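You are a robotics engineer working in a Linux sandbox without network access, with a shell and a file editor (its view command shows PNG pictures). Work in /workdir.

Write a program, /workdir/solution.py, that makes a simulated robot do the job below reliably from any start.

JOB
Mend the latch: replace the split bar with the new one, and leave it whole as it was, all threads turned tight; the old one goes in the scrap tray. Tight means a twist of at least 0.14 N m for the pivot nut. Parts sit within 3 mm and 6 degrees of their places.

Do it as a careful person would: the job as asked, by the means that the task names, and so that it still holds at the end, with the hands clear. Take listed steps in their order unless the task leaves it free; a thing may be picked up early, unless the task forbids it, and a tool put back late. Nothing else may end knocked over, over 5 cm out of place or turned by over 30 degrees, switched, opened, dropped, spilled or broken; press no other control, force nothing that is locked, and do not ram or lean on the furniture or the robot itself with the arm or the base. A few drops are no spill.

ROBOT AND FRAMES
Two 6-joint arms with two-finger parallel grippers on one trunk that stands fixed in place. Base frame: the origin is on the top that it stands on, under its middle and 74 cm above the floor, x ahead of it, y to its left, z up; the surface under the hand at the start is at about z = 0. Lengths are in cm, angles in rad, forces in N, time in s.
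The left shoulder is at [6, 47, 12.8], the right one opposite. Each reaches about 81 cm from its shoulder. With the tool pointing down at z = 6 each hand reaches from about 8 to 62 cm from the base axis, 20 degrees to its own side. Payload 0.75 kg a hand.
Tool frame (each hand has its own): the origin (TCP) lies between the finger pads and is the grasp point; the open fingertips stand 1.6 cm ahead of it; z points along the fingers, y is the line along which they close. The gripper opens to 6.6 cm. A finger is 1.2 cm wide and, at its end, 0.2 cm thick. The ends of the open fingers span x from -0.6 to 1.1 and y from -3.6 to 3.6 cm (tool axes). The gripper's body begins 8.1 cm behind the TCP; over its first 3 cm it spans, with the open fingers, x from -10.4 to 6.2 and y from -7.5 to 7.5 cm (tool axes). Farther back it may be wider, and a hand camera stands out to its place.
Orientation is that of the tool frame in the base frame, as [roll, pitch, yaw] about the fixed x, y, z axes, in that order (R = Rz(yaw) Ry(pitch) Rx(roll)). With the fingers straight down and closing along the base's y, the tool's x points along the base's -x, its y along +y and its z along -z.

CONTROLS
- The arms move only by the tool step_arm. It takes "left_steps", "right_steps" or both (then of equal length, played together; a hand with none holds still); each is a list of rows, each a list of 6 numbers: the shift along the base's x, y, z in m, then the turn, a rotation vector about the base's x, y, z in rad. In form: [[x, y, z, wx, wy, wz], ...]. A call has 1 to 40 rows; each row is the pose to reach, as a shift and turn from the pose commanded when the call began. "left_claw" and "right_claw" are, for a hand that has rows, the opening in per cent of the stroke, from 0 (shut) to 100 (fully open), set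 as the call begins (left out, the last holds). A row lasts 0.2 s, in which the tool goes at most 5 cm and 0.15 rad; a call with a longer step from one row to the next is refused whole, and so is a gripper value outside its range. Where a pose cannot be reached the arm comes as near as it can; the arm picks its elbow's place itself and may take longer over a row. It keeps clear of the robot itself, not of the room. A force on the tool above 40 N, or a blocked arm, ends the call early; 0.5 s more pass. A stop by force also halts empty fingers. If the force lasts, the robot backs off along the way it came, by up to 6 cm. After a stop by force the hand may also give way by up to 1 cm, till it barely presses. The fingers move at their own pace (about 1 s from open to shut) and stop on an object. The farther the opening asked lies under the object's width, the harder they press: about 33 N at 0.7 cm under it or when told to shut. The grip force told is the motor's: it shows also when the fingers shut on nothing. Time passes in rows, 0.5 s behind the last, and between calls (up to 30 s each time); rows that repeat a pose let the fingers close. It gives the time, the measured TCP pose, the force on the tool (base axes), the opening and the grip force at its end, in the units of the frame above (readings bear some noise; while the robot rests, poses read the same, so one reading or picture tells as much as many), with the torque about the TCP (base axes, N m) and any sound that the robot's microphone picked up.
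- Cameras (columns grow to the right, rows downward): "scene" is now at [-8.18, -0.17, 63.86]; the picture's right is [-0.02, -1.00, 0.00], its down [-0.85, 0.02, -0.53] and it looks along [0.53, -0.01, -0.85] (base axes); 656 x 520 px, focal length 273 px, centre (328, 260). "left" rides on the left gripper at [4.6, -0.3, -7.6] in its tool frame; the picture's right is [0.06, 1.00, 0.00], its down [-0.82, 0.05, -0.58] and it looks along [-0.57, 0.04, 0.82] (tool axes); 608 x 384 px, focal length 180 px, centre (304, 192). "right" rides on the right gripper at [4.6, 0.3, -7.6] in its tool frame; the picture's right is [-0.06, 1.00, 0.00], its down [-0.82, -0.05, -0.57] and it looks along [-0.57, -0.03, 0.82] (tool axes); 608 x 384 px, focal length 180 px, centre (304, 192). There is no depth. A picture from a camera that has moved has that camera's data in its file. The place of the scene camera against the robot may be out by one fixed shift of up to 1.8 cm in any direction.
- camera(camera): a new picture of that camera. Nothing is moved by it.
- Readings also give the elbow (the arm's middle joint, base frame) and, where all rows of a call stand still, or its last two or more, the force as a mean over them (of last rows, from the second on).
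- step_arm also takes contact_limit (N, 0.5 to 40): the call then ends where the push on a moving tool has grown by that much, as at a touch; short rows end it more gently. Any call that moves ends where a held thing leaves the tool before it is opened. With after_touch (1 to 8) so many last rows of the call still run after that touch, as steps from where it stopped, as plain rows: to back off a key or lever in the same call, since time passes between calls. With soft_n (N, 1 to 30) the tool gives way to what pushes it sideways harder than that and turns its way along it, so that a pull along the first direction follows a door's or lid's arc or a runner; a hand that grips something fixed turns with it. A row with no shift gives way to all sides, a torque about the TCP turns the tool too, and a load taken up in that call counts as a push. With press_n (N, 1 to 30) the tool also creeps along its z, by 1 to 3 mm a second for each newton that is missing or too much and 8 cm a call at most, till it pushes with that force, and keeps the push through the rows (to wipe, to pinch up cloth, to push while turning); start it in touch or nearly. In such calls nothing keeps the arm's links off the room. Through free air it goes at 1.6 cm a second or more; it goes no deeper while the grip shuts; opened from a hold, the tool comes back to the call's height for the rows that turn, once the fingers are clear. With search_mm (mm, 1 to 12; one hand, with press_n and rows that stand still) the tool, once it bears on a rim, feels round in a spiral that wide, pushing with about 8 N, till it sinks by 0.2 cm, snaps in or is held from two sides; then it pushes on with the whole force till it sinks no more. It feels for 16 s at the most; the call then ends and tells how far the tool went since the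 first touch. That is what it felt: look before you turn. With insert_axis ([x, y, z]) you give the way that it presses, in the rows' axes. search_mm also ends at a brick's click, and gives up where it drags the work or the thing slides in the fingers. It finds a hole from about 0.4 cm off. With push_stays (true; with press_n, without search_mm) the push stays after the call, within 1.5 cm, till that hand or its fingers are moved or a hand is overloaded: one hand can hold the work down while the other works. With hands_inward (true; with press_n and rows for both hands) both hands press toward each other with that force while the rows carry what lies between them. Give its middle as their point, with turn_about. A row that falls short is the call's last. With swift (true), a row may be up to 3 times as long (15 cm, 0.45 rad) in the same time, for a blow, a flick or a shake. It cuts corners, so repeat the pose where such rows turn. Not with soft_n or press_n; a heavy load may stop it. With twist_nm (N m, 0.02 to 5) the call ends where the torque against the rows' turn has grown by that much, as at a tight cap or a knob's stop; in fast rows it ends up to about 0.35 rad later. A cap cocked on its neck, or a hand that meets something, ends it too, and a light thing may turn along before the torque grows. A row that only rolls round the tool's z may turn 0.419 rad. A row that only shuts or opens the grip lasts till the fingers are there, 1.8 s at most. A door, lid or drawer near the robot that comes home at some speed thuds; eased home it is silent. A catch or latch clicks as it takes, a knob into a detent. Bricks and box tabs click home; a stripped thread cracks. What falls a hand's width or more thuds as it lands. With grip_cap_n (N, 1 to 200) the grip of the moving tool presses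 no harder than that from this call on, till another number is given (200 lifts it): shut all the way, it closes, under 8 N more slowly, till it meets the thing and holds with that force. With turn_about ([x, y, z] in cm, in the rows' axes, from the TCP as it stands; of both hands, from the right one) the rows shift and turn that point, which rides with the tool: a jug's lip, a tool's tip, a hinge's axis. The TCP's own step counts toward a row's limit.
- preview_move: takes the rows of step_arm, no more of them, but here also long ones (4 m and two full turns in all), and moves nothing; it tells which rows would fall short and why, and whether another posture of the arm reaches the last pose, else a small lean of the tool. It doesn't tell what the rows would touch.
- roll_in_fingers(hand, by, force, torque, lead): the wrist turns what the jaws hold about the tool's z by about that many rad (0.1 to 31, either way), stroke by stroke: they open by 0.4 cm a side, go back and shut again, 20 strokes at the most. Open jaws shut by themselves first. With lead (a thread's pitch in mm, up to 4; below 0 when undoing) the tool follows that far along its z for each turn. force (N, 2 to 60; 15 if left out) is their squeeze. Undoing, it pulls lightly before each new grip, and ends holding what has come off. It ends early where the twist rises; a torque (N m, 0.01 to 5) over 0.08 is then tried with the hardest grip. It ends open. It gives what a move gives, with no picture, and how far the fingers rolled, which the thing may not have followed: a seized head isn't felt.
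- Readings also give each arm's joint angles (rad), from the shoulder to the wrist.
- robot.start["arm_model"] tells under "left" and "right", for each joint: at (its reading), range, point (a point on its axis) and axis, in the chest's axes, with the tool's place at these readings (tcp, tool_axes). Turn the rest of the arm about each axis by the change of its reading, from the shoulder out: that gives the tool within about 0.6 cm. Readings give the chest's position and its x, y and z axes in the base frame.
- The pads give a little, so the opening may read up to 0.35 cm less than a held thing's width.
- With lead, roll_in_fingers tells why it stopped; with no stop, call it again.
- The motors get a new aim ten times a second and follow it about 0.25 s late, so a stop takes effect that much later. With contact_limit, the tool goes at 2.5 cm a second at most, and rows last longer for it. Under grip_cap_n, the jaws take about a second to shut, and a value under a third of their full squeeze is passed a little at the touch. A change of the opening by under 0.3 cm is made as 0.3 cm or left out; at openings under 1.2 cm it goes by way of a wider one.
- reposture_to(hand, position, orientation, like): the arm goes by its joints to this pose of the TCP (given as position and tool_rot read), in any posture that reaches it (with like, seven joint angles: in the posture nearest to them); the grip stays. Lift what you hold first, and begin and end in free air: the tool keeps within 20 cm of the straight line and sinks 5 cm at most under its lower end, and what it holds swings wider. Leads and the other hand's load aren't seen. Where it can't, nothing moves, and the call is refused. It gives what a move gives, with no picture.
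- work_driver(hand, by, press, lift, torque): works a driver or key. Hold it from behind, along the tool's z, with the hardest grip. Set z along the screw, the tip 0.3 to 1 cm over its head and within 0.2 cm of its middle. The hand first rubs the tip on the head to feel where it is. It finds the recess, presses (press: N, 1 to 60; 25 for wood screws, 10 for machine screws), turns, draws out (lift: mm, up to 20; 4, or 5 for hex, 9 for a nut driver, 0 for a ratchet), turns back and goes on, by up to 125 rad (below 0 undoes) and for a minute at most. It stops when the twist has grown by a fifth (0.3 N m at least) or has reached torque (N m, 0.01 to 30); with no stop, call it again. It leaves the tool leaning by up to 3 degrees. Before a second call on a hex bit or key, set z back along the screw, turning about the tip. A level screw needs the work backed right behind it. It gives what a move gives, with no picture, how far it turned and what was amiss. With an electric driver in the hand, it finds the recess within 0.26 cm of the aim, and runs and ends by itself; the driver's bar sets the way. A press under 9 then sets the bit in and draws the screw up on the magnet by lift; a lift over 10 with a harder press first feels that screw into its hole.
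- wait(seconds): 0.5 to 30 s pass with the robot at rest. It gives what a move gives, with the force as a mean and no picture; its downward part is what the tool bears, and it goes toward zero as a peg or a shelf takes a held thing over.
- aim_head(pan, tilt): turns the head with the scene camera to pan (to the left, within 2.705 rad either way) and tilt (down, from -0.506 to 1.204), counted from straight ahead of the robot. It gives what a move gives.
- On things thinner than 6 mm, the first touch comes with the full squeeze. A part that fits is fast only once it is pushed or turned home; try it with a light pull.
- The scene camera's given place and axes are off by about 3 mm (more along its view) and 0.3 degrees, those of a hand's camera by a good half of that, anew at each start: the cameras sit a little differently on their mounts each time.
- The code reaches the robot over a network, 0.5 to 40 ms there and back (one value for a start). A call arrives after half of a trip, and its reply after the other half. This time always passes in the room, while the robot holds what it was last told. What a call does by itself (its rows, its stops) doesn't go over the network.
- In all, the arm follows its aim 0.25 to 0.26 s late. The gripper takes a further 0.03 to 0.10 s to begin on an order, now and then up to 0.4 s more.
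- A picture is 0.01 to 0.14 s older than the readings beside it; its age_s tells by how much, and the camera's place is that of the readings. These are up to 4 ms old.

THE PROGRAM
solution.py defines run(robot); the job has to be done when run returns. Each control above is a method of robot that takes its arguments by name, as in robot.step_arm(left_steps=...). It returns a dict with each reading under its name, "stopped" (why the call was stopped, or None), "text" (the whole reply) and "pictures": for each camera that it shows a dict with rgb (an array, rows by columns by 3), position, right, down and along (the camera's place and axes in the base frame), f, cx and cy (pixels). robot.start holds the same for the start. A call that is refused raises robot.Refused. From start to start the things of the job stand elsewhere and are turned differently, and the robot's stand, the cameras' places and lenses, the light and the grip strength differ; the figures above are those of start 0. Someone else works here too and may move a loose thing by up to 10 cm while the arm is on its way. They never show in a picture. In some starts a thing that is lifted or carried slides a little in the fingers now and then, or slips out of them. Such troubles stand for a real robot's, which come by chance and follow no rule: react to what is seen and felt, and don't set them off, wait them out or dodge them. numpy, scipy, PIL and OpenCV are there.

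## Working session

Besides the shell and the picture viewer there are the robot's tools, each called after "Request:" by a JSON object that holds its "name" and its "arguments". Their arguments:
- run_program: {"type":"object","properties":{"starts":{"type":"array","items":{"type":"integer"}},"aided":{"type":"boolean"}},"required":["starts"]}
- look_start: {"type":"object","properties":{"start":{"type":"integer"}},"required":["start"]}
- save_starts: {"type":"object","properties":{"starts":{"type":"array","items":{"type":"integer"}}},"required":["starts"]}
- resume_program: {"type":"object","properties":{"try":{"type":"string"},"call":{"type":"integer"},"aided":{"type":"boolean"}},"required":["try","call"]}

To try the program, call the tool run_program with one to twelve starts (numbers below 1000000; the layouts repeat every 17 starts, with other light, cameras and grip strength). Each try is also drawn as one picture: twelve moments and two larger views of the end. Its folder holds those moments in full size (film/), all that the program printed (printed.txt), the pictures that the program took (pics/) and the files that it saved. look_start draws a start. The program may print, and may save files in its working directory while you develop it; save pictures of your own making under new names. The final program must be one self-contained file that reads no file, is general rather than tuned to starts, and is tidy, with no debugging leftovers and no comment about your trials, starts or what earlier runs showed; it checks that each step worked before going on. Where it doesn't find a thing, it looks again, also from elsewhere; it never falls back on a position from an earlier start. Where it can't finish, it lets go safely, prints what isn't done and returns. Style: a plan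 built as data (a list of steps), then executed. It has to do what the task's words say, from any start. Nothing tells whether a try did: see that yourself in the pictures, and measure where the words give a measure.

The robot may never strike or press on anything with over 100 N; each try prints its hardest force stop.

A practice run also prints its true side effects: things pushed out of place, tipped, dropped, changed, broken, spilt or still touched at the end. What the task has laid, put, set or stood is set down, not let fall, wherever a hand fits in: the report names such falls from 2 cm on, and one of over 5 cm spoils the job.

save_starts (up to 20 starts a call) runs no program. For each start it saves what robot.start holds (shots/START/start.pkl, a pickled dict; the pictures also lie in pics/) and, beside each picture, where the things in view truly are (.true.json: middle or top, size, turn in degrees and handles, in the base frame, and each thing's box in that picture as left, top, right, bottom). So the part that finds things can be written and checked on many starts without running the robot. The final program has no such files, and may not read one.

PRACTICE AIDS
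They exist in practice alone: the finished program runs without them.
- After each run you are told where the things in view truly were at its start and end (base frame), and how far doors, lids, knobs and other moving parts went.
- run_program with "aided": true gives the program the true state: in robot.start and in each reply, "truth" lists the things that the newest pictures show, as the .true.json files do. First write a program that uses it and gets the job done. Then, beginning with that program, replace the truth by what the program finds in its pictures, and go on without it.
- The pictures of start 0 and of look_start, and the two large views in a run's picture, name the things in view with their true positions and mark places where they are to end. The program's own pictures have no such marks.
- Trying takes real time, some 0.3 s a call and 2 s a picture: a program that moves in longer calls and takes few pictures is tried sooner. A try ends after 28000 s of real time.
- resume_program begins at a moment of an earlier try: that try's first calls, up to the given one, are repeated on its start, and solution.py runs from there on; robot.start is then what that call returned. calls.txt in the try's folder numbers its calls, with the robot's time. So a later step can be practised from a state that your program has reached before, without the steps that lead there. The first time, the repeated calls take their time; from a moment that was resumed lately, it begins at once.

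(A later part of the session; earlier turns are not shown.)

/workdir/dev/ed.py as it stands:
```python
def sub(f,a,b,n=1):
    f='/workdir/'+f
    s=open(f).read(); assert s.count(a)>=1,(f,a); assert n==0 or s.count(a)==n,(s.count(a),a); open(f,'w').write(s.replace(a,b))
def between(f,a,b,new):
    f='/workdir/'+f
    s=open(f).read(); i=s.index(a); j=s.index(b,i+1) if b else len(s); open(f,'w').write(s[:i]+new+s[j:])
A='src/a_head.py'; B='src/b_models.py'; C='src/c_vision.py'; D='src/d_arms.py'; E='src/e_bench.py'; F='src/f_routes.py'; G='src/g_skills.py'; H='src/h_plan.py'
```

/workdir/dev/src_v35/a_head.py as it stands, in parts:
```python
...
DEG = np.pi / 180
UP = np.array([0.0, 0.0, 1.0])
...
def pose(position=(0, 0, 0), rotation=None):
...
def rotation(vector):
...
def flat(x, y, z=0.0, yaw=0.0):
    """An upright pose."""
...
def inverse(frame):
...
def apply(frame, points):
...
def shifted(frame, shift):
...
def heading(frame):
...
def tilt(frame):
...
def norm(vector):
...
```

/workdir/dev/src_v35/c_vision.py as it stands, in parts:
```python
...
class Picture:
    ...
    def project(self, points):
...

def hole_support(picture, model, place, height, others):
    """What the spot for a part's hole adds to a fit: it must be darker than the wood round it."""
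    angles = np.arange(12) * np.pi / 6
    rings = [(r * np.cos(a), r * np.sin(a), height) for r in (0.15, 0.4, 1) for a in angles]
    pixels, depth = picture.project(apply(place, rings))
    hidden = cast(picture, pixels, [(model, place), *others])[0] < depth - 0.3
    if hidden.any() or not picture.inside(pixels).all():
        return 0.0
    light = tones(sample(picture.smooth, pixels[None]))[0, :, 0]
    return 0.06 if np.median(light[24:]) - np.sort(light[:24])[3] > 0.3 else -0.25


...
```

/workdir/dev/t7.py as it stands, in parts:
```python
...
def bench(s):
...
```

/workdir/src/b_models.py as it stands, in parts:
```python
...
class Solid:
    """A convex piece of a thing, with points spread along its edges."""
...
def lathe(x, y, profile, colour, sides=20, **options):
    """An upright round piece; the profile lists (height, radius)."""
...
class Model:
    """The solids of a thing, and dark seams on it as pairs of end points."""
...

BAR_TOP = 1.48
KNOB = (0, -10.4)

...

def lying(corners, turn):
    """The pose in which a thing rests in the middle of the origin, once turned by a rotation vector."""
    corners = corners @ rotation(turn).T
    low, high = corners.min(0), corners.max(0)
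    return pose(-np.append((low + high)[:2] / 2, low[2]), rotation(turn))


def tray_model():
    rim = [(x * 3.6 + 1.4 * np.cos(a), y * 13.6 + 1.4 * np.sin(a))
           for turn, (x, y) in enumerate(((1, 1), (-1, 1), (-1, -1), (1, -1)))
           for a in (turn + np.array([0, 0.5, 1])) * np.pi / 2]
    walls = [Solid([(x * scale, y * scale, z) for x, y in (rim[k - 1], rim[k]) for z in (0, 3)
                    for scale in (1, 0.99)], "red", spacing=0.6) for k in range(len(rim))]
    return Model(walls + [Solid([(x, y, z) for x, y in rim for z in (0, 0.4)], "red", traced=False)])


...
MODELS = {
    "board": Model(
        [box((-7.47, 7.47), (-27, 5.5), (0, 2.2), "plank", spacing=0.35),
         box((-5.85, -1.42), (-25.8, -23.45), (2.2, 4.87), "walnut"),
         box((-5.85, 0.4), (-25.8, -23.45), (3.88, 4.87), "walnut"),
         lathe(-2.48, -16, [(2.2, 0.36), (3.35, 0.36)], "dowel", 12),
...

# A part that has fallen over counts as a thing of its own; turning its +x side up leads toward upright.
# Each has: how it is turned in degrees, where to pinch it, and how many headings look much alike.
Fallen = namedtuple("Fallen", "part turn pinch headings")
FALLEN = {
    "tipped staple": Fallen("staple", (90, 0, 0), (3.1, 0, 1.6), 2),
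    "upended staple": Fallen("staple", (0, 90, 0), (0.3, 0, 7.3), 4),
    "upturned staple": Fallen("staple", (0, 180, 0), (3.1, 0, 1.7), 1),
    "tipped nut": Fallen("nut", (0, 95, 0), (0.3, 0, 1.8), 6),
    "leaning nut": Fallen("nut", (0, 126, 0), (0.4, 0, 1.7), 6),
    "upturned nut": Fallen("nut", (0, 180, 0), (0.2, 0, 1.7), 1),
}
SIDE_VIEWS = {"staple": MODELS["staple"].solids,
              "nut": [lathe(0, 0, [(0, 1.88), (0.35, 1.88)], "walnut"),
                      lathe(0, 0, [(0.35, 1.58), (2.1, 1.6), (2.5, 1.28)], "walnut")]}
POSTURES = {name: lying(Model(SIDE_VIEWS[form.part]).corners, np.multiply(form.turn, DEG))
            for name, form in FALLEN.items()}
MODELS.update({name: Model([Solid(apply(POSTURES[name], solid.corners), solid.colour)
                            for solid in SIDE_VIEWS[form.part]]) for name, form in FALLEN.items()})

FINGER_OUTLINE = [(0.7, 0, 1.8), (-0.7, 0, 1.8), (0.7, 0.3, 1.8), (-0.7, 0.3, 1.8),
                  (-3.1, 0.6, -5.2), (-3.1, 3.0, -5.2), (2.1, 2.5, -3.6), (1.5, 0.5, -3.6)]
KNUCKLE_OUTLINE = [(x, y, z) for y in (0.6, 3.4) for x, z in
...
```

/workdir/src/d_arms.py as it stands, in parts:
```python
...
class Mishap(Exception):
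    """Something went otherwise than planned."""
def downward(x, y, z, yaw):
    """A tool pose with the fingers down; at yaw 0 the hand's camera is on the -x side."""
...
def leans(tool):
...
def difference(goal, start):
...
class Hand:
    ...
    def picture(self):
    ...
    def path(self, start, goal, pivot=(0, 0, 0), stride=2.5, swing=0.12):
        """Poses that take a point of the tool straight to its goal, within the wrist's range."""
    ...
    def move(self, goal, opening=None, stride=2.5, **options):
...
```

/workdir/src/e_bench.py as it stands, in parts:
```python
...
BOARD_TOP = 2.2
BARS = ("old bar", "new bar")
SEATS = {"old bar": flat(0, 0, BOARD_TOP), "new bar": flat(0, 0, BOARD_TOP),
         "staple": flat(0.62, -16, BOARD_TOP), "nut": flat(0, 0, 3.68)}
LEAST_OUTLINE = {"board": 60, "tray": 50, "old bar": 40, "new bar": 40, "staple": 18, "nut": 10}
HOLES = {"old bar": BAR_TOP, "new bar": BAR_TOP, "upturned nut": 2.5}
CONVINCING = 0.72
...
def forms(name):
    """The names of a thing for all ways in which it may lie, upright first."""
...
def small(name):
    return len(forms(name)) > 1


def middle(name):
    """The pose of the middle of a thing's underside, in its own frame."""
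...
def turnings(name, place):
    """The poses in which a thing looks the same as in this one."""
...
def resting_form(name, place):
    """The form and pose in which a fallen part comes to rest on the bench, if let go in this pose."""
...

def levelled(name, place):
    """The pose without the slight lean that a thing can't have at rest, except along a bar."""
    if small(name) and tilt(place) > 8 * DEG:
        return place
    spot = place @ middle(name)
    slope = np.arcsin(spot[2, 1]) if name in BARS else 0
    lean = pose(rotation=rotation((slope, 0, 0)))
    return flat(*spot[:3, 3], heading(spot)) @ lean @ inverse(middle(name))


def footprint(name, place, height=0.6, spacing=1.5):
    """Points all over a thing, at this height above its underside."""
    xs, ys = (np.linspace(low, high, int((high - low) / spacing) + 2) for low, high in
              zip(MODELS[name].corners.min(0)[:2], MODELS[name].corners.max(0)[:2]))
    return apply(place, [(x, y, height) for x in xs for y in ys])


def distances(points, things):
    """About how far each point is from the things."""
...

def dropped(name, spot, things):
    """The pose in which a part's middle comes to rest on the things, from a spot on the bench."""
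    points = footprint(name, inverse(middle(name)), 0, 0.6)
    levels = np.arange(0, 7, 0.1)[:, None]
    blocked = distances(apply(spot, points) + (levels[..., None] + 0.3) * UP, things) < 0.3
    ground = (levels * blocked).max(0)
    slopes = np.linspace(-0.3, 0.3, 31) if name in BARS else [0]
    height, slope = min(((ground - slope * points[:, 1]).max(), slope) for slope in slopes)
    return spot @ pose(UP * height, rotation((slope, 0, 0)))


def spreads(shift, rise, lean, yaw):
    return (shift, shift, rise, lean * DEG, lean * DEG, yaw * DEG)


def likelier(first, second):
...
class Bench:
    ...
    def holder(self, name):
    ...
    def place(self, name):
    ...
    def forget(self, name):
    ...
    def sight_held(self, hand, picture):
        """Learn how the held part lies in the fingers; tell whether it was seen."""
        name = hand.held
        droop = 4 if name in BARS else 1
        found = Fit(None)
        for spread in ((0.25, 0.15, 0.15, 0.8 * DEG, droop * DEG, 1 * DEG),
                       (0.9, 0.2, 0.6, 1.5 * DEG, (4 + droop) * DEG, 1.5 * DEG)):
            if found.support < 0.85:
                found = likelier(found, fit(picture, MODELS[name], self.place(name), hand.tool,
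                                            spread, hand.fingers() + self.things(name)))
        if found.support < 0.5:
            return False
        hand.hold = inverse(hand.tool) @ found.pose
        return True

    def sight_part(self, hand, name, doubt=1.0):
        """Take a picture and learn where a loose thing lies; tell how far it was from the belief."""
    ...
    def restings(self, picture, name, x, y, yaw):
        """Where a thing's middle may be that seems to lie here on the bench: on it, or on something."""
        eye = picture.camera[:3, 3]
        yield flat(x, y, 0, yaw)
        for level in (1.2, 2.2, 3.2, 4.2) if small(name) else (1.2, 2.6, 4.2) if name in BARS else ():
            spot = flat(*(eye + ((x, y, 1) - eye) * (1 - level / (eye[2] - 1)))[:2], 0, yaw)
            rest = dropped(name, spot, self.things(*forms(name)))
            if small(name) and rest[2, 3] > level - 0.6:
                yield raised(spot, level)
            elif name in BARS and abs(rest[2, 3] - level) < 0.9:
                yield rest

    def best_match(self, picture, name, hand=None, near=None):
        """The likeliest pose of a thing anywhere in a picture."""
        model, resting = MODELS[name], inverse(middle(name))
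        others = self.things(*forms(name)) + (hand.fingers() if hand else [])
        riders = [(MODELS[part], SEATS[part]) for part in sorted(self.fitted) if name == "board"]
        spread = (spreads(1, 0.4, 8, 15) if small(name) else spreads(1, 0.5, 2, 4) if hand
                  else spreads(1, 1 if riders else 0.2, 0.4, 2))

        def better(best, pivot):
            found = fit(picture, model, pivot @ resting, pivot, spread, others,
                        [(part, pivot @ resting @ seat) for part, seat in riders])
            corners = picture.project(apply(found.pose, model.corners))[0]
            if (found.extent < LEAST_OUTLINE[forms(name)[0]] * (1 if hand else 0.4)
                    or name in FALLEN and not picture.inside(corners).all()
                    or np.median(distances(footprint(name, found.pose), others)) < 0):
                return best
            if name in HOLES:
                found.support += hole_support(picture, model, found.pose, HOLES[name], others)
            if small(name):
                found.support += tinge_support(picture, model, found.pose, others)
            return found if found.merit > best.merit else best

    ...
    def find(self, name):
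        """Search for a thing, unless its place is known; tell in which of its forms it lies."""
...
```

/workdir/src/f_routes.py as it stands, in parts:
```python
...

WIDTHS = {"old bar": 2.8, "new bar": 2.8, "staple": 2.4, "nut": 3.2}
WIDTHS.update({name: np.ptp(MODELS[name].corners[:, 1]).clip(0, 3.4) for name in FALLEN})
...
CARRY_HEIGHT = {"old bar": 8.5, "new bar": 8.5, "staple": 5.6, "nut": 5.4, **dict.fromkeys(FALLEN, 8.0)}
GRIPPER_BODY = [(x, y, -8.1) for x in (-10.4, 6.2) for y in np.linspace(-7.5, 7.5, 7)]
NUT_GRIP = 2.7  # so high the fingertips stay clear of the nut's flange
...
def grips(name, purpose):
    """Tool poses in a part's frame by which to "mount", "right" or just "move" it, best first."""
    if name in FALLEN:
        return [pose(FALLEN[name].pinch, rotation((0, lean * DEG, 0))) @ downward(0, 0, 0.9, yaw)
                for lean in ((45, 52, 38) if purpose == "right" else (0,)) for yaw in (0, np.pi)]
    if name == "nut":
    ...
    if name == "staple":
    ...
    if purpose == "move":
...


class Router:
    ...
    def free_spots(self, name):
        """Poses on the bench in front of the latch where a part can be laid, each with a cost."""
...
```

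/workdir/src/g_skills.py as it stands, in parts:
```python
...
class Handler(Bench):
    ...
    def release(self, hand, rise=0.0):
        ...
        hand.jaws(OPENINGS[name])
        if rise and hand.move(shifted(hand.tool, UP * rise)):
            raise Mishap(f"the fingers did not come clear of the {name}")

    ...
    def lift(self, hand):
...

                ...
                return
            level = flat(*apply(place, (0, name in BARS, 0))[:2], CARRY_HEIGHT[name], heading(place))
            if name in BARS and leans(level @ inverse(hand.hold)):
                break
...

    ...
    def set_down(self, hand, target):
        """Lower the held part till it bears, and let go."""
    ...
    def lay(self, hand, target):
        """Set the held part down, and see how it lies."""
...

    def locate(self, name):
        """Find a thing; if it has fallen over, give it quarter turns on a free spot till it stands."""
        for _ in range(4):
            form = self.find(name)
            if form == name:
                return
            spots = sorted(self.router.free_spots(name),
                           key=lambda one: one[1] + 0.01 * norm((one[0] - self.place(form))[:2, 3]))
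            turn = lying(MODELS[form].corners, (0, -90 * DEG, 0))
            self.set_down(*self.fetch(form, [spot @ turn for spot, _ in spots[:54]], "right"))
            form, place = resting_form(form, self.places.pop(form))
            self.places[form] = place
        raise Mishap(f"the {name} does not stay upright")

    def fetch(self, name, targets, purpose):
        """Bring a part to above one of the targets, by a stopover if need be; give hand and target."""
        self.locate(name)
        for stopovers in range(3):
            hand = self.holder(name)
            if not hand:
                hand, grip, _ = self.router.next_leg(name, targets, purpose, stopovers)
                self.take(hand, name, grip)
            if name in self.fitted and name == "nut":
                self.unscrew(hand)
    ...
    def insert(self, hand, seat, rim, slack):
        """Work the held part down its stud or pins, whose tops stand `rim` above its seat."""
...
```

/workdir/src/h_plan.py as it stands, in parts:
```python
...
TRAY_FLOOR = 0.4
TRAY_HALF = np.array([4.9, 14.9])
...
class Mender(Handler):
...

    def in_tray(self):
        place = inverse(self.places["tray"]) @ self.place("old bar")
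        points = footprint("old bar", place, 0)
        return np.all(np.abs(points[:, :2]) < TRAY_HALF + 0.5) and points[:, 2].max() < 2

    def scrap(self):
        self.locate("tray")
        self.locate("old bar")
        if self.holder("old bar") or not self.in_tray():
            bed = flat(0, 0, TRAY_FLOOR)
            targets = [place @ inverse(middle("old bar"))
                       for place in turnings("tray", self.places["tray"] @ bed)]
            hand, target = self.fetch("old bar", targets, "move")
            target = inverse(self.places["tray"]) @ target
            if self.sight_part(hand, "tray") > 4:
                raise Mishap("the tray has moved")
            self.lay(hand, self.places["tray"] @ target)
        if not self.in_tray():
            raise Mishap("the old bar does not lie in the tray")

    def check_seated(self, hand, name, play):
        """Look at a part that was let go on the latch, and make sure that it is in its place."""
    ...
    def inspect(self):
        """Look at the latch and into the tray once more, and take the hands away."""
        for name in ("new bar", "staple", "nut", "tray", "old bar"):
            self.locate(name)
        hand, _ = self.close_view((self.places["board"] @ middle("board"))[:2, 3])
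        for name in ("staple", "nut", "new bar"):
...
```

View /workdir/v/a.png

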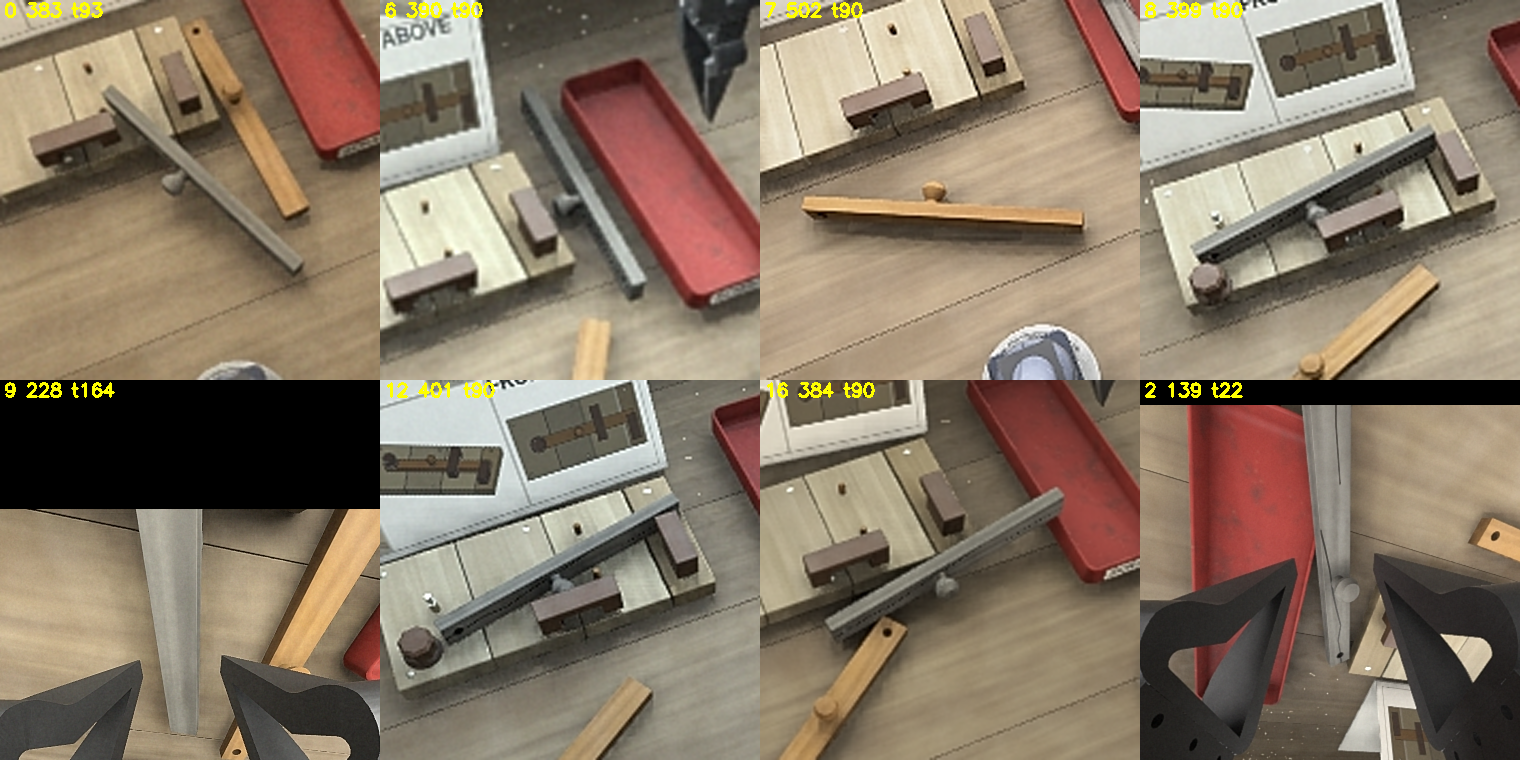

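```bash
cd /workdir && cp -r src dev/src_v38 && python3 - <<'E'
import sys; sys.path.insert(0,'dev')
from ed import *
sub(B,'BAR_TOP = 1.48\n','BARS = ("old bar", "new bar")\nBAR_TOP = 1.48\n')
between(B,'def lying(corners, turn):','def tray_model','''def lying(corners, turns):
    """The pose in which a thing rests in the middle of the origin, turned about z, y and x by degrees."""
    turn = Rotation.from_euler("zyx", turns, degrees=True).as_matrix()
    low, high = (corners @ turn.T).min(0), (corners @ turn.T).max(0)
    return pose(-np.append((low + high)[:2] / 2, low[2]), turn)


''')
between(B,'# A part that has fallen over counts','FINGER_OUTLINE = ','''# A part that has fallen over counts as a thing of its own; turning its +x side up leads toward upright.
# Each has its turns, the place and width at which it is pinched, and how many headings look much alike.
Fallen = namedtuple("Fallen", "part turns pinch width headings")
FALLEN = {f"{how} {part}": Fallen(part, *data) for how, parts, *data in [
    ("tipped", ["staple"], (0, 0, 90), (3.1, 0, 1.6), 2.7, 2),
    ("upended", ["staple"], (0, 90, 0), (0.3, 0, 7.3), 2.4, 4),
    ("upturned", ["staple"], (0, 180, 0), (3.1, 0, 1.7), 2.4, 1),
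    ("tipped", ["nut"], (0, 95, 0), (0.3, 0, 1.8), 3.4, 6),
    ("leaning", ["nut"], (0, 126, 0), (0.4, 0, 1.7), 3.4, 6),
    ("upturned", ["nut"], (0, 180, 0), (0.2, 0, 1.7), 3.4, 1),
    ("left-tipped", BARS, (0, 90, 0), (-1.26, 0, 1.8), 1.5, 2),
    ("right-tipped", BARS, (180, 90, 0), (-1.26, 0, 1.8), 1.5, 2),
    ("upturned", BARS, (0, 180, 0), (0, 0, 3.6), 2.8, 2),
] for part in parts}
SIDE_VIEWS = {**MODELS, "nut": Model([lathe(0, 0, [(0, 1.88), (0.35, 1.88)], "walnut"),
                                      lathe(0, 0, [(0.35, 1.58), (2.1, 1.6), (2.5, 1.28)], "walnut")])}
POSTURES = {name: lying(SIDE_VIEWS[form.part].corners, form.turns) for name, form in FALLEN.items()}
MODELS.update({name: Model([Solid(apply(POSTURES[name], solid.corners), solid.colour)
                            for solid in SIDE_VIEWS[form.part].solids]) for name, form in FALLEN.items()})

''')
sub(C,'def hole_support(picture, model, place, height, others):','def hole_support(picture, model, place, hole, others):')
sub(C,'rings = [(r * np.cos(a), r * np.sin(a), height) for r in (0.15, 0.4, 1) for a in angles]\n    pixels, depth = picture.project(apply(place, rings))',
      'rings = [(r * np.cos(a), r * np.sin(a), 0) for r in (0.15, 0.4, 1) for a in angles]\n    pixels, depth = picture.project(apply(place @ pose(hole), rings))')
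sub(E,'BARS = ("old bar", "new bar")\n','')
sub(E,'HOLES = {"old bar": BAR_TOP, "new bar": BAR_TOP, "upturned nut": 2.5}','''HOLES = {"old bar": (0, 0, BAR_TOP), "new bar": (0, 0, BAR_TOP), "upturned nut": (0, 0, 2.5),
         "upturned old bar": (0, 12, 4), "upturned new bar": (0, 12, 4)}''')
sub(E,'''    return len(forms(name)) > 1
''','''    return forms(name)[0] in ("nut", "staple")


def is_bar(name):
    return forms(name)[0] in BARS
''')
between(E,'def levelled(name, place):','def footprint','''def levelled(name, place):
    """The pose without the slight lean that a thing can't have at rest, except along a bar."""
    spot = place @ middle(name)
    slope = pose(rotation=rotation((np.arcsin(spot[2, 1]) * is_bar(name), 0, 0)))
    level = flat(*spot[:3, 3], heading(spot)) @ slope @ inverse(middle(name))
    return level if norm(difference(level, place)[3:]) < 8 * DEG else place


''')
between(E,'def dropped(name, spot, things):','def spreads','''def dropped(name, spot, things):
    """The pose in which a part's middle comes to rest on the things, from a spot on the bench."""
    centred = inverse(middle(name))
    points = footprint(name, centred, 0, 0.6)
    levels = np.arange(0, 7, 0.1)[:, None]
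    columns = points + levels[..., None] * UP
    blocked = distances(apply(spot, columns + 0.3 * UP), things) < 0.3
    underside = np.where(distances(columns, [(MODELS[name], centred)]) < 0.05, levels, np.inf).min(0)
    rise = (levels * blocked).max(0) - underside
    slopes = np.linspace(-0.3, 0.3, 31) if is_bar(name) else [0]
    height, slope = min(((rise - slope * points[:, 1]).max(), slope) for slope in slopes)
    return spot @ pose(UP * height, rotation((slope, 0, 0)))


''')
sub(E,'droop = 4 if name in BARS else 1','droop = 4 if is_bar(name) else 1')
sub(E,'else (1.2, 2.6, 4.2) if name in BARS else ():','else (0, 1.2, 2.6, 4.2) if is_bar(name) else ():')
sub(E,'elif name in BARS and abs(rest[2, 3] - level) < 0.9:','elif is_bar(name) and abs(rest[2, 3] - level) < 0.9 and (level or tilt(rest)):')
sub(E,'''        spread = (spreads(1, 0.4, 8, 15) if small(name) else spreads(1, 0.5, 2, 4) if hand
                  else spreads(1, 1 if riders else 0.2, 0.4, 2))
''','''        spread = (spreads(1, 0.4, 8, 15) if small(name) else spreads(1, 0.5, 2, 4) if hand
                  else spreads(1, 1 if riders else 0.2, 0.4, 2))
        spread[4] += 8 * DEG * bool(is_bar(name) and near is not None)
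''')
sub(E,'return (shift, shift, rise, lean * DEG, lean * DEG, yaw * DEG)','return np.array([shift, shift, rise, lean * DEG, lean * DEG, yaw * DEG])')
sub(E,'or name in FALLEN and not picture.inside','or name in FALLEN and small(name) and not picture.inside')
between(F,'WIDTHS = {','GRIPPER_BODY','''WIDTHS = {"old bar": 2.8, "new bar": 2.8, "staple": 2.4, "nut": 3.2,
          **{name: form.width for name, form in FALLEN.items()}}
OPENINGS = {"old bar": 4.3, "new bar": 4.3, "staple": 3.9, "nut": 5.4,
            **{name: form.width + 2.2 for name, form in FALLEN.items()}}
CARRY_HEIGHT = {"old bar": 8.0, "new bar": 8.0, "staple": 5.6, "nut": 5.4, **dict.fromkeys(FALLEN, 8.0)}
''')
sub(F,'''    if name in FALLEN:
        return [pose(FALLEN[name].pinch, rotation(''','''    if name in FALLEN and is_bar(name):
        return [pose(FALLEN[name].pinch) @ downward(0, along, 0.9, yaw)
                for along in (4.5, -4.5, 7.5, -7.5, 10.5, -10.5) for yaw in (-np.pi / 2, np.pi / 2)]
    if name in FALLEN:
        return [pose(FALLEN[name].pinch, rotation(''')
sub(G,'hand.move(shifted(hand.tool, UP * rise)):\n            raise Mishap(f"the fingers did not come clear','hand.move(hand.tool @ pose(-UP * rise)):\n            raise Mishap(f"the fingers did not come clear')
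sub(G,'(0, name in BARS, 0)','(0, is_bar(name), 0)')
sub(G,'if name in BARS and leans(level','if is_bar(name) and leans(level')
between(G,'    def locate(self, name):','    def fetch(','''    def locate(self, name):
        """Find a thing, and set it upright if it has fallen over."""
        for _ in range(4):
            form = self.find(name)
            if form == name:
                return
            self.turn_over(form)
        raise Mishap(f"the {name} does not stay upright")

    def turn_over(self, form):
        """Give a fallen part a quarter turn on a free spot; a bar falls the second half of it."""
        part = FALLEN[form].part
        spots = sorted(((spot @ middle(part), cost) for spot, cost in self.router.free_spots(part)),
                       key=lambda one: one[1] + 0.01 * norm((one[0] - self.place(form))[:2, 3]))
        count, angle = (54, 90) if small(part) else (200, 43)
        turn = lying(MODELS[form].corners, (0, -angle, 0))
        self.set_down(*self.fetch(form, [spot @ turn for spot, _ in spots[:count]], "right"))
        if small(part):
            self.places.update([resting_form(form, self.places.pop(form))])
        else:
            self.forget(form)

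''')
between(H,'    def in_tray(self):','    def check_seated','''    def in_tray(self):
        bar = self.find("old bar")
        points = footprint(bar, inverse(self.places["tray"]) @ self.place(bar), 0)
        return np.all(np.abs(points[:, :2]) < TRAY_HALF + 0.5) and points[:, 2].mean() < 1.2

    def scrap(self):
        self.find("tray")
        bar = self.find("old bar")
        if self.holder(bar) or not self.in_tray():
            bed = self.places["tray"] @ flat(0, 0, TRAY_FLOOR)
            targets = [place @ inverse(middle(bar)) for place in turnings("tray", bed)]
            hand, target = self.fetch(bar, targets, "move")
            target = inverse(self.places["tray"]) @ target
            if self.sight_part(hand, "tray") > 4:
                raise Mishap("the tray has moved")
            self.lay(hand, self.places["tray"] @ target)
        if not self.in_tray():
            raise Mishap("the old bar does not lie in the tray")

''')
sub(H,'''        for name in ("new bar", "staple", "nut", "tray", "old bar"):
            self.locate(name)
''','''        for name in ("new bar", "staple", "nut"):
            self.locate(name)
''')
sub(H,'"""Look at the latch and into the tray once more, and take the hands away."""','"""Look at the latch once more, and take the hands away."""')
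E
cat dev/sp.py; cat dev/bm.py
```

```text
"""sp.py RUNPREFIXES [-v]: redo the global search for dropped small parts in saved pictures"""
import sys,re,pickle,glob,cv2,time,os,numpy as np
from multiprocessing import Pool
cv2.setNumThreads(1)
exec('\n'.join(open(f).read() for f in sorted(glob.glob(os.environ.get('SRC','src')+'/*.py'))))
if os.environ.get('PATCH'): exec(open(os.environ['PATCH']).read())
M={**MODELS,**FINGERS}
class FH:
    def __init__(s,f): s.f=f
    def fingers(s): return s.f
TN={'nut':'pivot nut','staple':'latch staple'}
def setup(run,k):
    n,cam,name,guess,pivot,spread,others,carried=pickle.load(open('%s/fit_%03d.pkl'%(run,k),'rb'))
    d=pickle.load(open('%s/shot_%03d.pkl'%(run,n),'rb')); camname=list(d['pictures'])[0]
    pic=Picture(d['pictures'][camname],cam); name=name.split()[-1]
    b=Bench.__new__(Bench); b.hands=[]; b.fitted=set(); b.last_seen={}; b.places={a:p for a,p in others if a in MODELS and name not in a}
    fg=[(M[a],p) for a,p in others if a not in MODELS]
    return n,d,camname,pic,name,b,(FH(fg) if fg else None)
def job(a):
    run,k,stud,near=a
    n,d,camname,pic,name,b,h=setup(run,k)
    t=[t for t in d['truth'] if t['name']==TN[name]]
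    b.near=near
    t0=time.process_time(); rs=[]
    for form in forms(name): rs.append((b.best_match(pic,form,h,flat(*near)),form))
    r,form=max(rs,key=lambda x:x[0].merit-0.1*(x[1] in FALLEN)); dt=time.process_time()-t0
    off=99; vis=False; tt=None
    if t:
        c=apply(b.places['board'],np.array(t[0]['centre'])-stud); tt=t[0]['tilt']
        px,dep=pic.project(c[None]); vis=bool(pic.inside(px,20).all() and not (h and cast(pic,px,h.fingers())[0][0]<dep[0]) and (not h or pic.camera[2,3]>22))
        if r.pose is not None:
            cs=MODELS[form].corners; off=norm(apply(r.pose,(cs.min(0)+cs.max(0))/2)-c)
    return dict(run=run[5:],n=n,k=k,name=name,cam=camname,vis=vis,tt=tt,form=form,sup=r.support,ext=r.extent,off=off,tilt=tilt(r.pose)/DEG if r.pose is not None else 0,dt=dt,sups=[x[0].support for x in rs])
def jobs(prefixes,per=5):
    out=[]
    for pre in prefixes.split(','):
      for run in sorted(glob.glob('runs/'+pre+'*')):
        log=open(run+'/log.txt').read()
        m=re.search(r'nut\[([^]]*)\]',log); stud=np.array([*map(float,m[1].split(',')[:2]),0])
        left=0; n=0; seen=set()
        for l in log.split('\n'):
            m=re.match(r'#(\d+) ',l)
            if m: n=int(m[1])
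            m=re.search(r' p \[([^]]*)\]',l)
            if m: last=np.array(m[1].split(',')[:2],float)
            m=re.match(r'Mishap: the (?:tipped )?(nut|staple) slipped',l)
            if m: left=per; what=m[1]; near=last
            if "claw': 0.0" in l or 'contact_limit' in l: left=0
            m=re.match(r' +fit(\d+) (?:\w+ )?(nut|staple) ',l)
            if m and left and m[2]==what and n not in seen:
                seen.add(n); left-=1; out.append((run,int(m[1]),stud,near))
    return out
if __name__=='__main__':
    with Pool() as p: res=p.map(job,jobs(sys.argv[1],int(os.environ.get('PER',5))),1)
    pickle.dump(res,open('/tmp/sp.pkl','wb'))
    def verdict(r):
        if r['sup']<=0.72: return 'missed' if r['vis'] else 'none'
        return 'good' if r['off']<(1.2 if r['cam']!='scene' else 2.5) and abs(r['tt']-(max(FALLEN[r['form']].turn) if r['form'] in FALLEN else 0))<(33 if r['tt']<150 else 5) else 'WRONG'
    for r in res:
        v=verdict(r)
        if '-v' in sys.argv or v in ('missed','WRONG'): print('%-6s %s #%d fit%d %s %s true tilt %s: %s sup %s ext %.0f off %.1f tilt %.0f'%(v,r['run'],r['n'],r['k'],r['cam'],r['name'],r['tt'],r['form'],'/'.join('%.2f'%s for s in r['sups']),r['ext'],r['off'],r['tilt']))
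    for c in ('hand','scene'): print(c,{v:sum(verdict(r)==v and (r['cam']=='scene')==(c=='scene') for r in res) for v in ('good','missed','WRONG','none')})
    print('mean s %.1f'%np.mean([r['dt'] for r in res]))
"""bm.py RUNPREFIX [srcdir]: redo the global search for loose bars in saved pictures"""
import sys,re,pickle,glob,cv2,numpy as np
from multiprocessing import Pool
cv2.setNumThreads(1)
exec('\n'.join(open(f).read() for f in sorted(glob.glob((sys.argv[2] if len(sys.argv)>2 else 'src')+'/*.py'))))
M={**MODELS,**FINGERS}
class FH:
    def __init__(s,f): s.f=f
    def fingers(s): return s.f
def job(a):
    run,k,place=a
    n,cam,name,guess,pivot,spread,others,carried=pickle.load(open('%s/fit_%03d.pkl'%(run,k),'rb'))
    d=pickle.load(open('%s/shot_%03d.pkl'%(run,n),'rb')); camname=list(d['pictures'])[0]
    pic=Picture(d['pictures'][camname],cam)
    b=Bench.__new__(Bench); b.hands=[]; b.fitted=set(); b.last_seen={}; b.places={a:p for a,p in others if a in MODELS}
    fg=[(M[a],p) for a,p in others if a not in MODELS]
    r=b.best_match(pic,name,FH(fg) if fg else None,shifted(place@middle(name),np.append(np.random.default_rng(k).uniform(-7,7,2),0)) if fg else None)
    if r.pose is None: return (run[5:],k,name,camname,0,99,0)
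    return (run[5:],k,name,camname,r.support,norm((r.pose@middle(name)-place@middle(name))[:3,3]),abs(wrap(heading(r.pose)-heading(place)))/DEG)
jobs={}
for run in sorted(glob.glob('runs/'+sys.argv[1]+'*')):
    log=open(run+'/log.txt').read()
    for m in re.finditer(r'fit(\d+) (old bar|new bar) sup (\S+) ext (\S+) at \[([^]]*)\] yaw (\S+) tilt (\S+) change \[([^]]*)\] \[([^]]*)\]',log):
        k=int(m[1]); sup=float(m[3])
        if sup<0.75: continue
        n,cam,name,guess,pivot,spread,others,carried=pickle.load(open('%s/fit_%03d.pkl'%(run,k),'rb'))
        ch=np.r_[np.array(m[8].split(),float),np.array(m[9].split(),float)*DEG]
        place=pivot@pose(ch[:3],rotation(ch[3:]))@inverse(pivot)@guess
        d=pickle.load(open('%s/shot_%03d.pkl'%(run,n),'rb'))
        tr=[t for t in d['truth'] if t['name']=={'old bar':'split bar'}.get(name,name)]
        if not tr or tr[0]['centre'][2]>3.0: continue
        if abs(wrap(heading(place)-(tr[0]['yaw']+90)*DEG))<1 and sup>jobs.get((run,n,name),(0,))[0]: jobs[run,n,name]=(sup,(run,k,place))
with Pool() as p: res=p.map(job,[j[1] for j in jobs.values()],1)
good=[r for r in res if r[4]>0.6 and r[5]<1 and r[6]<5]
bad=[r for r in res if r[4]>0.6 and r not in good]
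print(len(res),'good',len(good),'not found',len(res)-len(good)-len(bad),'wrong',len(bad))
for r in bad: print('  %s fit%d %s %s sup %.2f off %.1f cm %.0f deg'%r)
```

```bash
cd /workdir && wc -l src/*.py && cat src/a_head.py src/b_models.py
```

```text
   79 src/a_head.py
  137 src/b_models.py
  307 src/c_vision.py
  243 src/d_arms.py
  341 src/e_bench.py
  157 src/f_routes.py
  289 src/g_skills.py
  234 src/h_plan.py
 1787 total
"""Mend the door latch: swap the split bar for the new one.

Lengths are in cm and angles in rad. A pose is a 4x4 matrix in the base frame.
The arms' readings are too coarse for the fits, so solid models of the parts
are laid over the pictures: the latch board tells where a hand truly is, and a
part's outline tells how it lies on the bench or in the fingers.
"""
from collections import namedtuple

import cv2
import numpy as np
from scipy.ndimage import binary_dilation
from scipy.spatial import ConvexHull
from scipy.spatial.transform import Rotation

DEG = np.pi / 180
UP = np.array([0.0, 0.0, 1.0])


# ---------------------------------------------------------------- poses

def pose(position=(0, 0, 0), rotation=None):
    result = np.eye(4)
    result[:3, 3] = position
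    if rotation is not None:
        result[:3, :3] = rotation
    return result


def rotation(vector):
    return Rotation.from_rotvec(vector).as_matrix()


def rotvec(matrix):
    return Rotation.from_matrix(matrix[:3, :3]).as_rotvec()


def flat(x, y, z=0.0, yaw=0.0):
    """An upright pose."""
    return pose((x, y, z), rotation(UP * yaw))


def inverse(frame):
    return pose(-frame[:3, :3].T @ frame[:3, 3], frame[:3, :3].T)


def apply(frame, points):
    return np.asarray(points, float) @ frame[:3, :3].T + frame[:3, 3]


def shifted(frame, shift):
    return pose(shift) @ frame


def raised(frame, height):
    """The pose lifted to at least this height."""
    return shifted(frame, UP * max(0, height - frame[2, 3]))


def turned(frame, vector, about):
    """The pose turned by a rotation vector about a point."""
    return pose(about, rotation(vector)) @ pose(-np.asarray(about, float)) @ frame


def heading(frame):
    return np.arctan2(frame[1, 0], frame[0, 0])


def tilt(frame):
    return np.arccos(np.clip(frame[2, 2], -1, 1))


def wrap(angle):
    return (angle + np.pi) % (2 * np.pi) - np.pi


def norm(vector):
    return float(np.linalg.norm(vector))


# ---------------------------------------------------------------- models

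# Colours of level faces against the bench: log brightness, log red/green, log green/blue.
COLOURS = {
    "plank": (0.55, -0.06, -0.05),
    "walnut": (-0.2, 0.08, -0.05),
    "beech": (0.2, 0.12, 0.2),
    "dowel": (-0.15, 0.16, 0.25),
    "grey": (0.1, -0.11, -0.15),
    "steel": (0.3, -0.07, -0.08),
    "red": (-0.3, 0.62, -0.1),
    "finger": (-1.0, -0.09, -0.15),
}
SIDE_SHADE = np.array([-0.9, 0.04, 0.08])
CHANNEL_WEIGHT = np.array([1.0, 4.0, 4.0])
WALNUT_MIX = np.array([[0.2, 0], [0, 5], [0, -5]])  # mainly its purple tinge, which no ground has


class Solid:
    """A convex piece of a thing, with points spread along its edges."""

    def __init__(self, corners, colour, spacing=0.25, traced=True):
        self.corners = np.asarray(corners, float)
        self.colour = colour
        hull = ConvexHull(self.corners)
        self.planes, face = np.unique(hull.equations.round(5), axis=0, return_inverse=True)
        self.centre = self.corners.mean(0)
        self.radius = np.linalg.norm(self.corners - self.centre, axis=1).max()
        rows = []
        for i, j in np.ndindex(hull.neighbors.shape if traced else (0, 0)):
            one, other = face[i], face[hull.neighbors[i, j]]
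            if one < other:
                a, b = self.corners[np.delete(hull.simplices[i], j)]
                count = max(1, round(norm(b - a) / spacing))
                rows += [[*(a + (b - a) * (k + 0.5) / count), *((b - a) / count),
                          *self.planes[one, :3], *self.planes[other, :3]] for k in range(count)]
        self.edges = np.array(rows).reshape(-1, 4, 3)


def box(xs, ys, zs, colour, **options):
    return Solid([(x, y, z) for x in xs for y in ys for z in zs], colour, **options)


def lathe(x, y, profile, colour, sides=20, **options):
    """An upright round piece; the profile lists (height, radius)."""
    angles = np.arange(sides) * 2 * np.pi / sides
    return Solid([(x + r * np.cos(a), y + r * np.sin(a), z) for z, r in profile for a in angles],
                 colour, **options)


class Model:
    """The solids of a thing, and dark seams on it as pairs of end points."""

    def __init__(self, solids, seams=()):
        self.solids = solids
        self.corners = np.vstack([solid.corners for solid in solids])
        rows = []
        for a, b in np.array(seams, float):
            count = round(norm(b - a) / 0.35)
            rows += [[a + (b - a) * (k + 0.5) / count, (b - a) / count] for k in range(count)]
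        self.seams = np.array(rows).reshape(-1, 2, 3)


BARS = ("old bar", "new bar")
BAR_TOP = 1.48
KNOB = (0, -10.4)


def bar_model(colour):
    return Model([box((-1.4, 1.4), (-25.5, 1.5), (0, BAR_TOP), colour, spacing=0.35),
                  lathe(*KNOB, [(BAR_TOP, 0.65), (2.2, 0.65)], colour, 12),
                  lathe(*KNOB, [(2.2, 0.65), (3.3, 1.2), (4.0, 0.9)], colour)])


def lying(corners, turns):
    """The pose in which a thing rests in the middle of the origin, turned about z, y and x by degrees."""
    turn = Rotation.from_euler("zyx", turns, degrees=True).as_matrix()
    low, high = (corners @ turn.T).min(0), (corners @ turn.T).max(0)
    return pose(-np.append((low + high)[:2] / 2, low[2]), turn)


def tray_model():
    rim = [(x * 3.6 + 1.4 * np.cos(a), y * 13.6 + 1.4 * np.sin(a))
           for turn, (x, y) in enumerate(((1, 1), (-1, 1), (-1, -1), (1, -1)))
           for a in (turn + np.array([0, 0.5, 1])) * np.pi / 2]
    walls = [Solid([(x * scale, y * scale, z) for x, y in (rim[k - 1], rim[k]) for z in (0, 3)
                    for scale in (1, 0.99)], "red", spacing=0.6) for k in range(len(rim))]
    return Model(walls + [Solid([(x, y, z) for x, y in rim for z in (0, 0.4)], "red", traced=False)])


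# The board's origin is under the stud and the bars' in their holes; the latch points along -y.
MODELS = {
    "board": Model(
        [box((-7.47, 7.47), (-27, 5.5), (0, 2.2), "plank", spacing=0.35),
         box((-5.85, -1.42), (-25.8, -23.45), (2.2, 4.87), "walnut"),
         box((-5.85, 0.4), (-25.8, -23.45), (3.88, 4.87), "walnut"),
         lathe(-2.48, -16, [(2.2, 0.36), (3.35, 0.36)], "dowel", 12),
         lathe(3.72, -16, [(2.2, 0.36), (3.35, 0.36)], "dowel", 12),
         lathe(0, 0, [(2.2, 0.4), (4.7, 0.4)], "steel", 12, traced=False)],
        [((-7.3, y, 2.2), (7.3, y, 2.2)) for y in (-3.66, -12.86, -22.13)]),
    "tray": tray_model(),
    "old bar": bar_model("grey"),
    "new bar": bar_model("beech"),
    "staple": Model([box((-4.17, 4.17), (-1.18, 1.18), (1.7, 2.7), "walnut"),
                     box((-4.17, -2.0), (-1.18, 1.18), (0, 2.7), "walnut"),
                     box((2.1, 4.17), (-1.18, 1.18), (0, 2.7), "walnut")]),
    "nut": Model([lathe(0, 0, [(0, 1.88), (0.35, 1.88), (2.1, 1.62), (2.5, 1.34)], "walnut", 32)]),
}

# A part that has fallen over counts as a thing of its own; turning its +x side up leads toward upright.
# Each has its turns, the place and width at which it is pinched, and how many headings look much alike.
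Fallen = namedtuple("Fallen", "part turns pinch width headings")
FALLEN = {f"{how} {part}": Fallen(part, *data) for how, parts, *data in [
    ("tipped", ["staple"], (0, 0, 90), (3.1, 0, 1.6), 2.7, 2),
    ("upended", ["staple"], (0, 90, 0), (0.3, 0, 7.3), 2.4, 4),
    ("upturned", ["staple"], (0, 180, 0), (3.1, 0, 1.7), 2.4, 1),
    ("tipped", ["nut"], (0, 95, 0), (0.3, 0, 1.8), 3.4, 6),
    ("leaning", ["nut"], (0, 126, 0), (0.4, 0, 1.7), 3.4, 6),
    ("upturned", ["nut"], (0, 180, 0), (0.2, 0, 1.7), 3.4, 1),
    ("left-tipped", BARS, (0, 90, 0), (-1.26, 0, 1.8), 1.5, 2),
    ("right-tipped", BARS, (180, 90, 0), (-1.26, 0, 1.8), 1.5, 2),
    ("upturned", BARS, (0, 180, 0), (0, 0, 3.6), 2.8, 2),
] for part in parts}
SIDE_VIEWS = {**MODELS, "nut": Model([lathe(0, 0, [(0, 1.88), (0.35, 1.88)], "walnut"),
                                      lathe(0, 0, [(0.35, 1.58), (2.1, 1.6), (2.5, 1.28)], "walnut")])}
POSTURES = {name: lying(SIDE_VIEWS[form.part].corners, form.turns) for name, form in FALLEN.items()}
MODELS.update({name: Model([Solid(apply(POSTURES[name], solid.corners), solid.colour)
                            for solid in SIDE_VIEWS[form.part].solids]) for name, form in FALLEN.items()})

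FINGER_OUTLINE = [(0.7, 0, 1.8), (-0.7, 0, 1.8), (0.7, 0.3, 1.8), (-0.7, 0.3, 1.8),
                  (-3.1, 0.6, -5.2), (-3.1, 3.0, -5.2), (2.1, 2.5, -3.6), (1.5, 0.5, -3.6)]
KNUCKLE_OUTLINE = [(x, y, z) for y in (0.6, 3.4) for x, z in
                   ((2.2, -3.4), (2.7, -4.5), (2.4, -5.8), (1.4, -7.5), (-2.6, -7.5), (-2.6, -5))]
FINGERS = {side: Model([Solid(np.array(outline) * (1, side, 1), "finger", traced=False)
                        for outline in (FINGER_OUTLINE, KNUCKLE_OUTLINE)]) for side in (-1, 1)}
```

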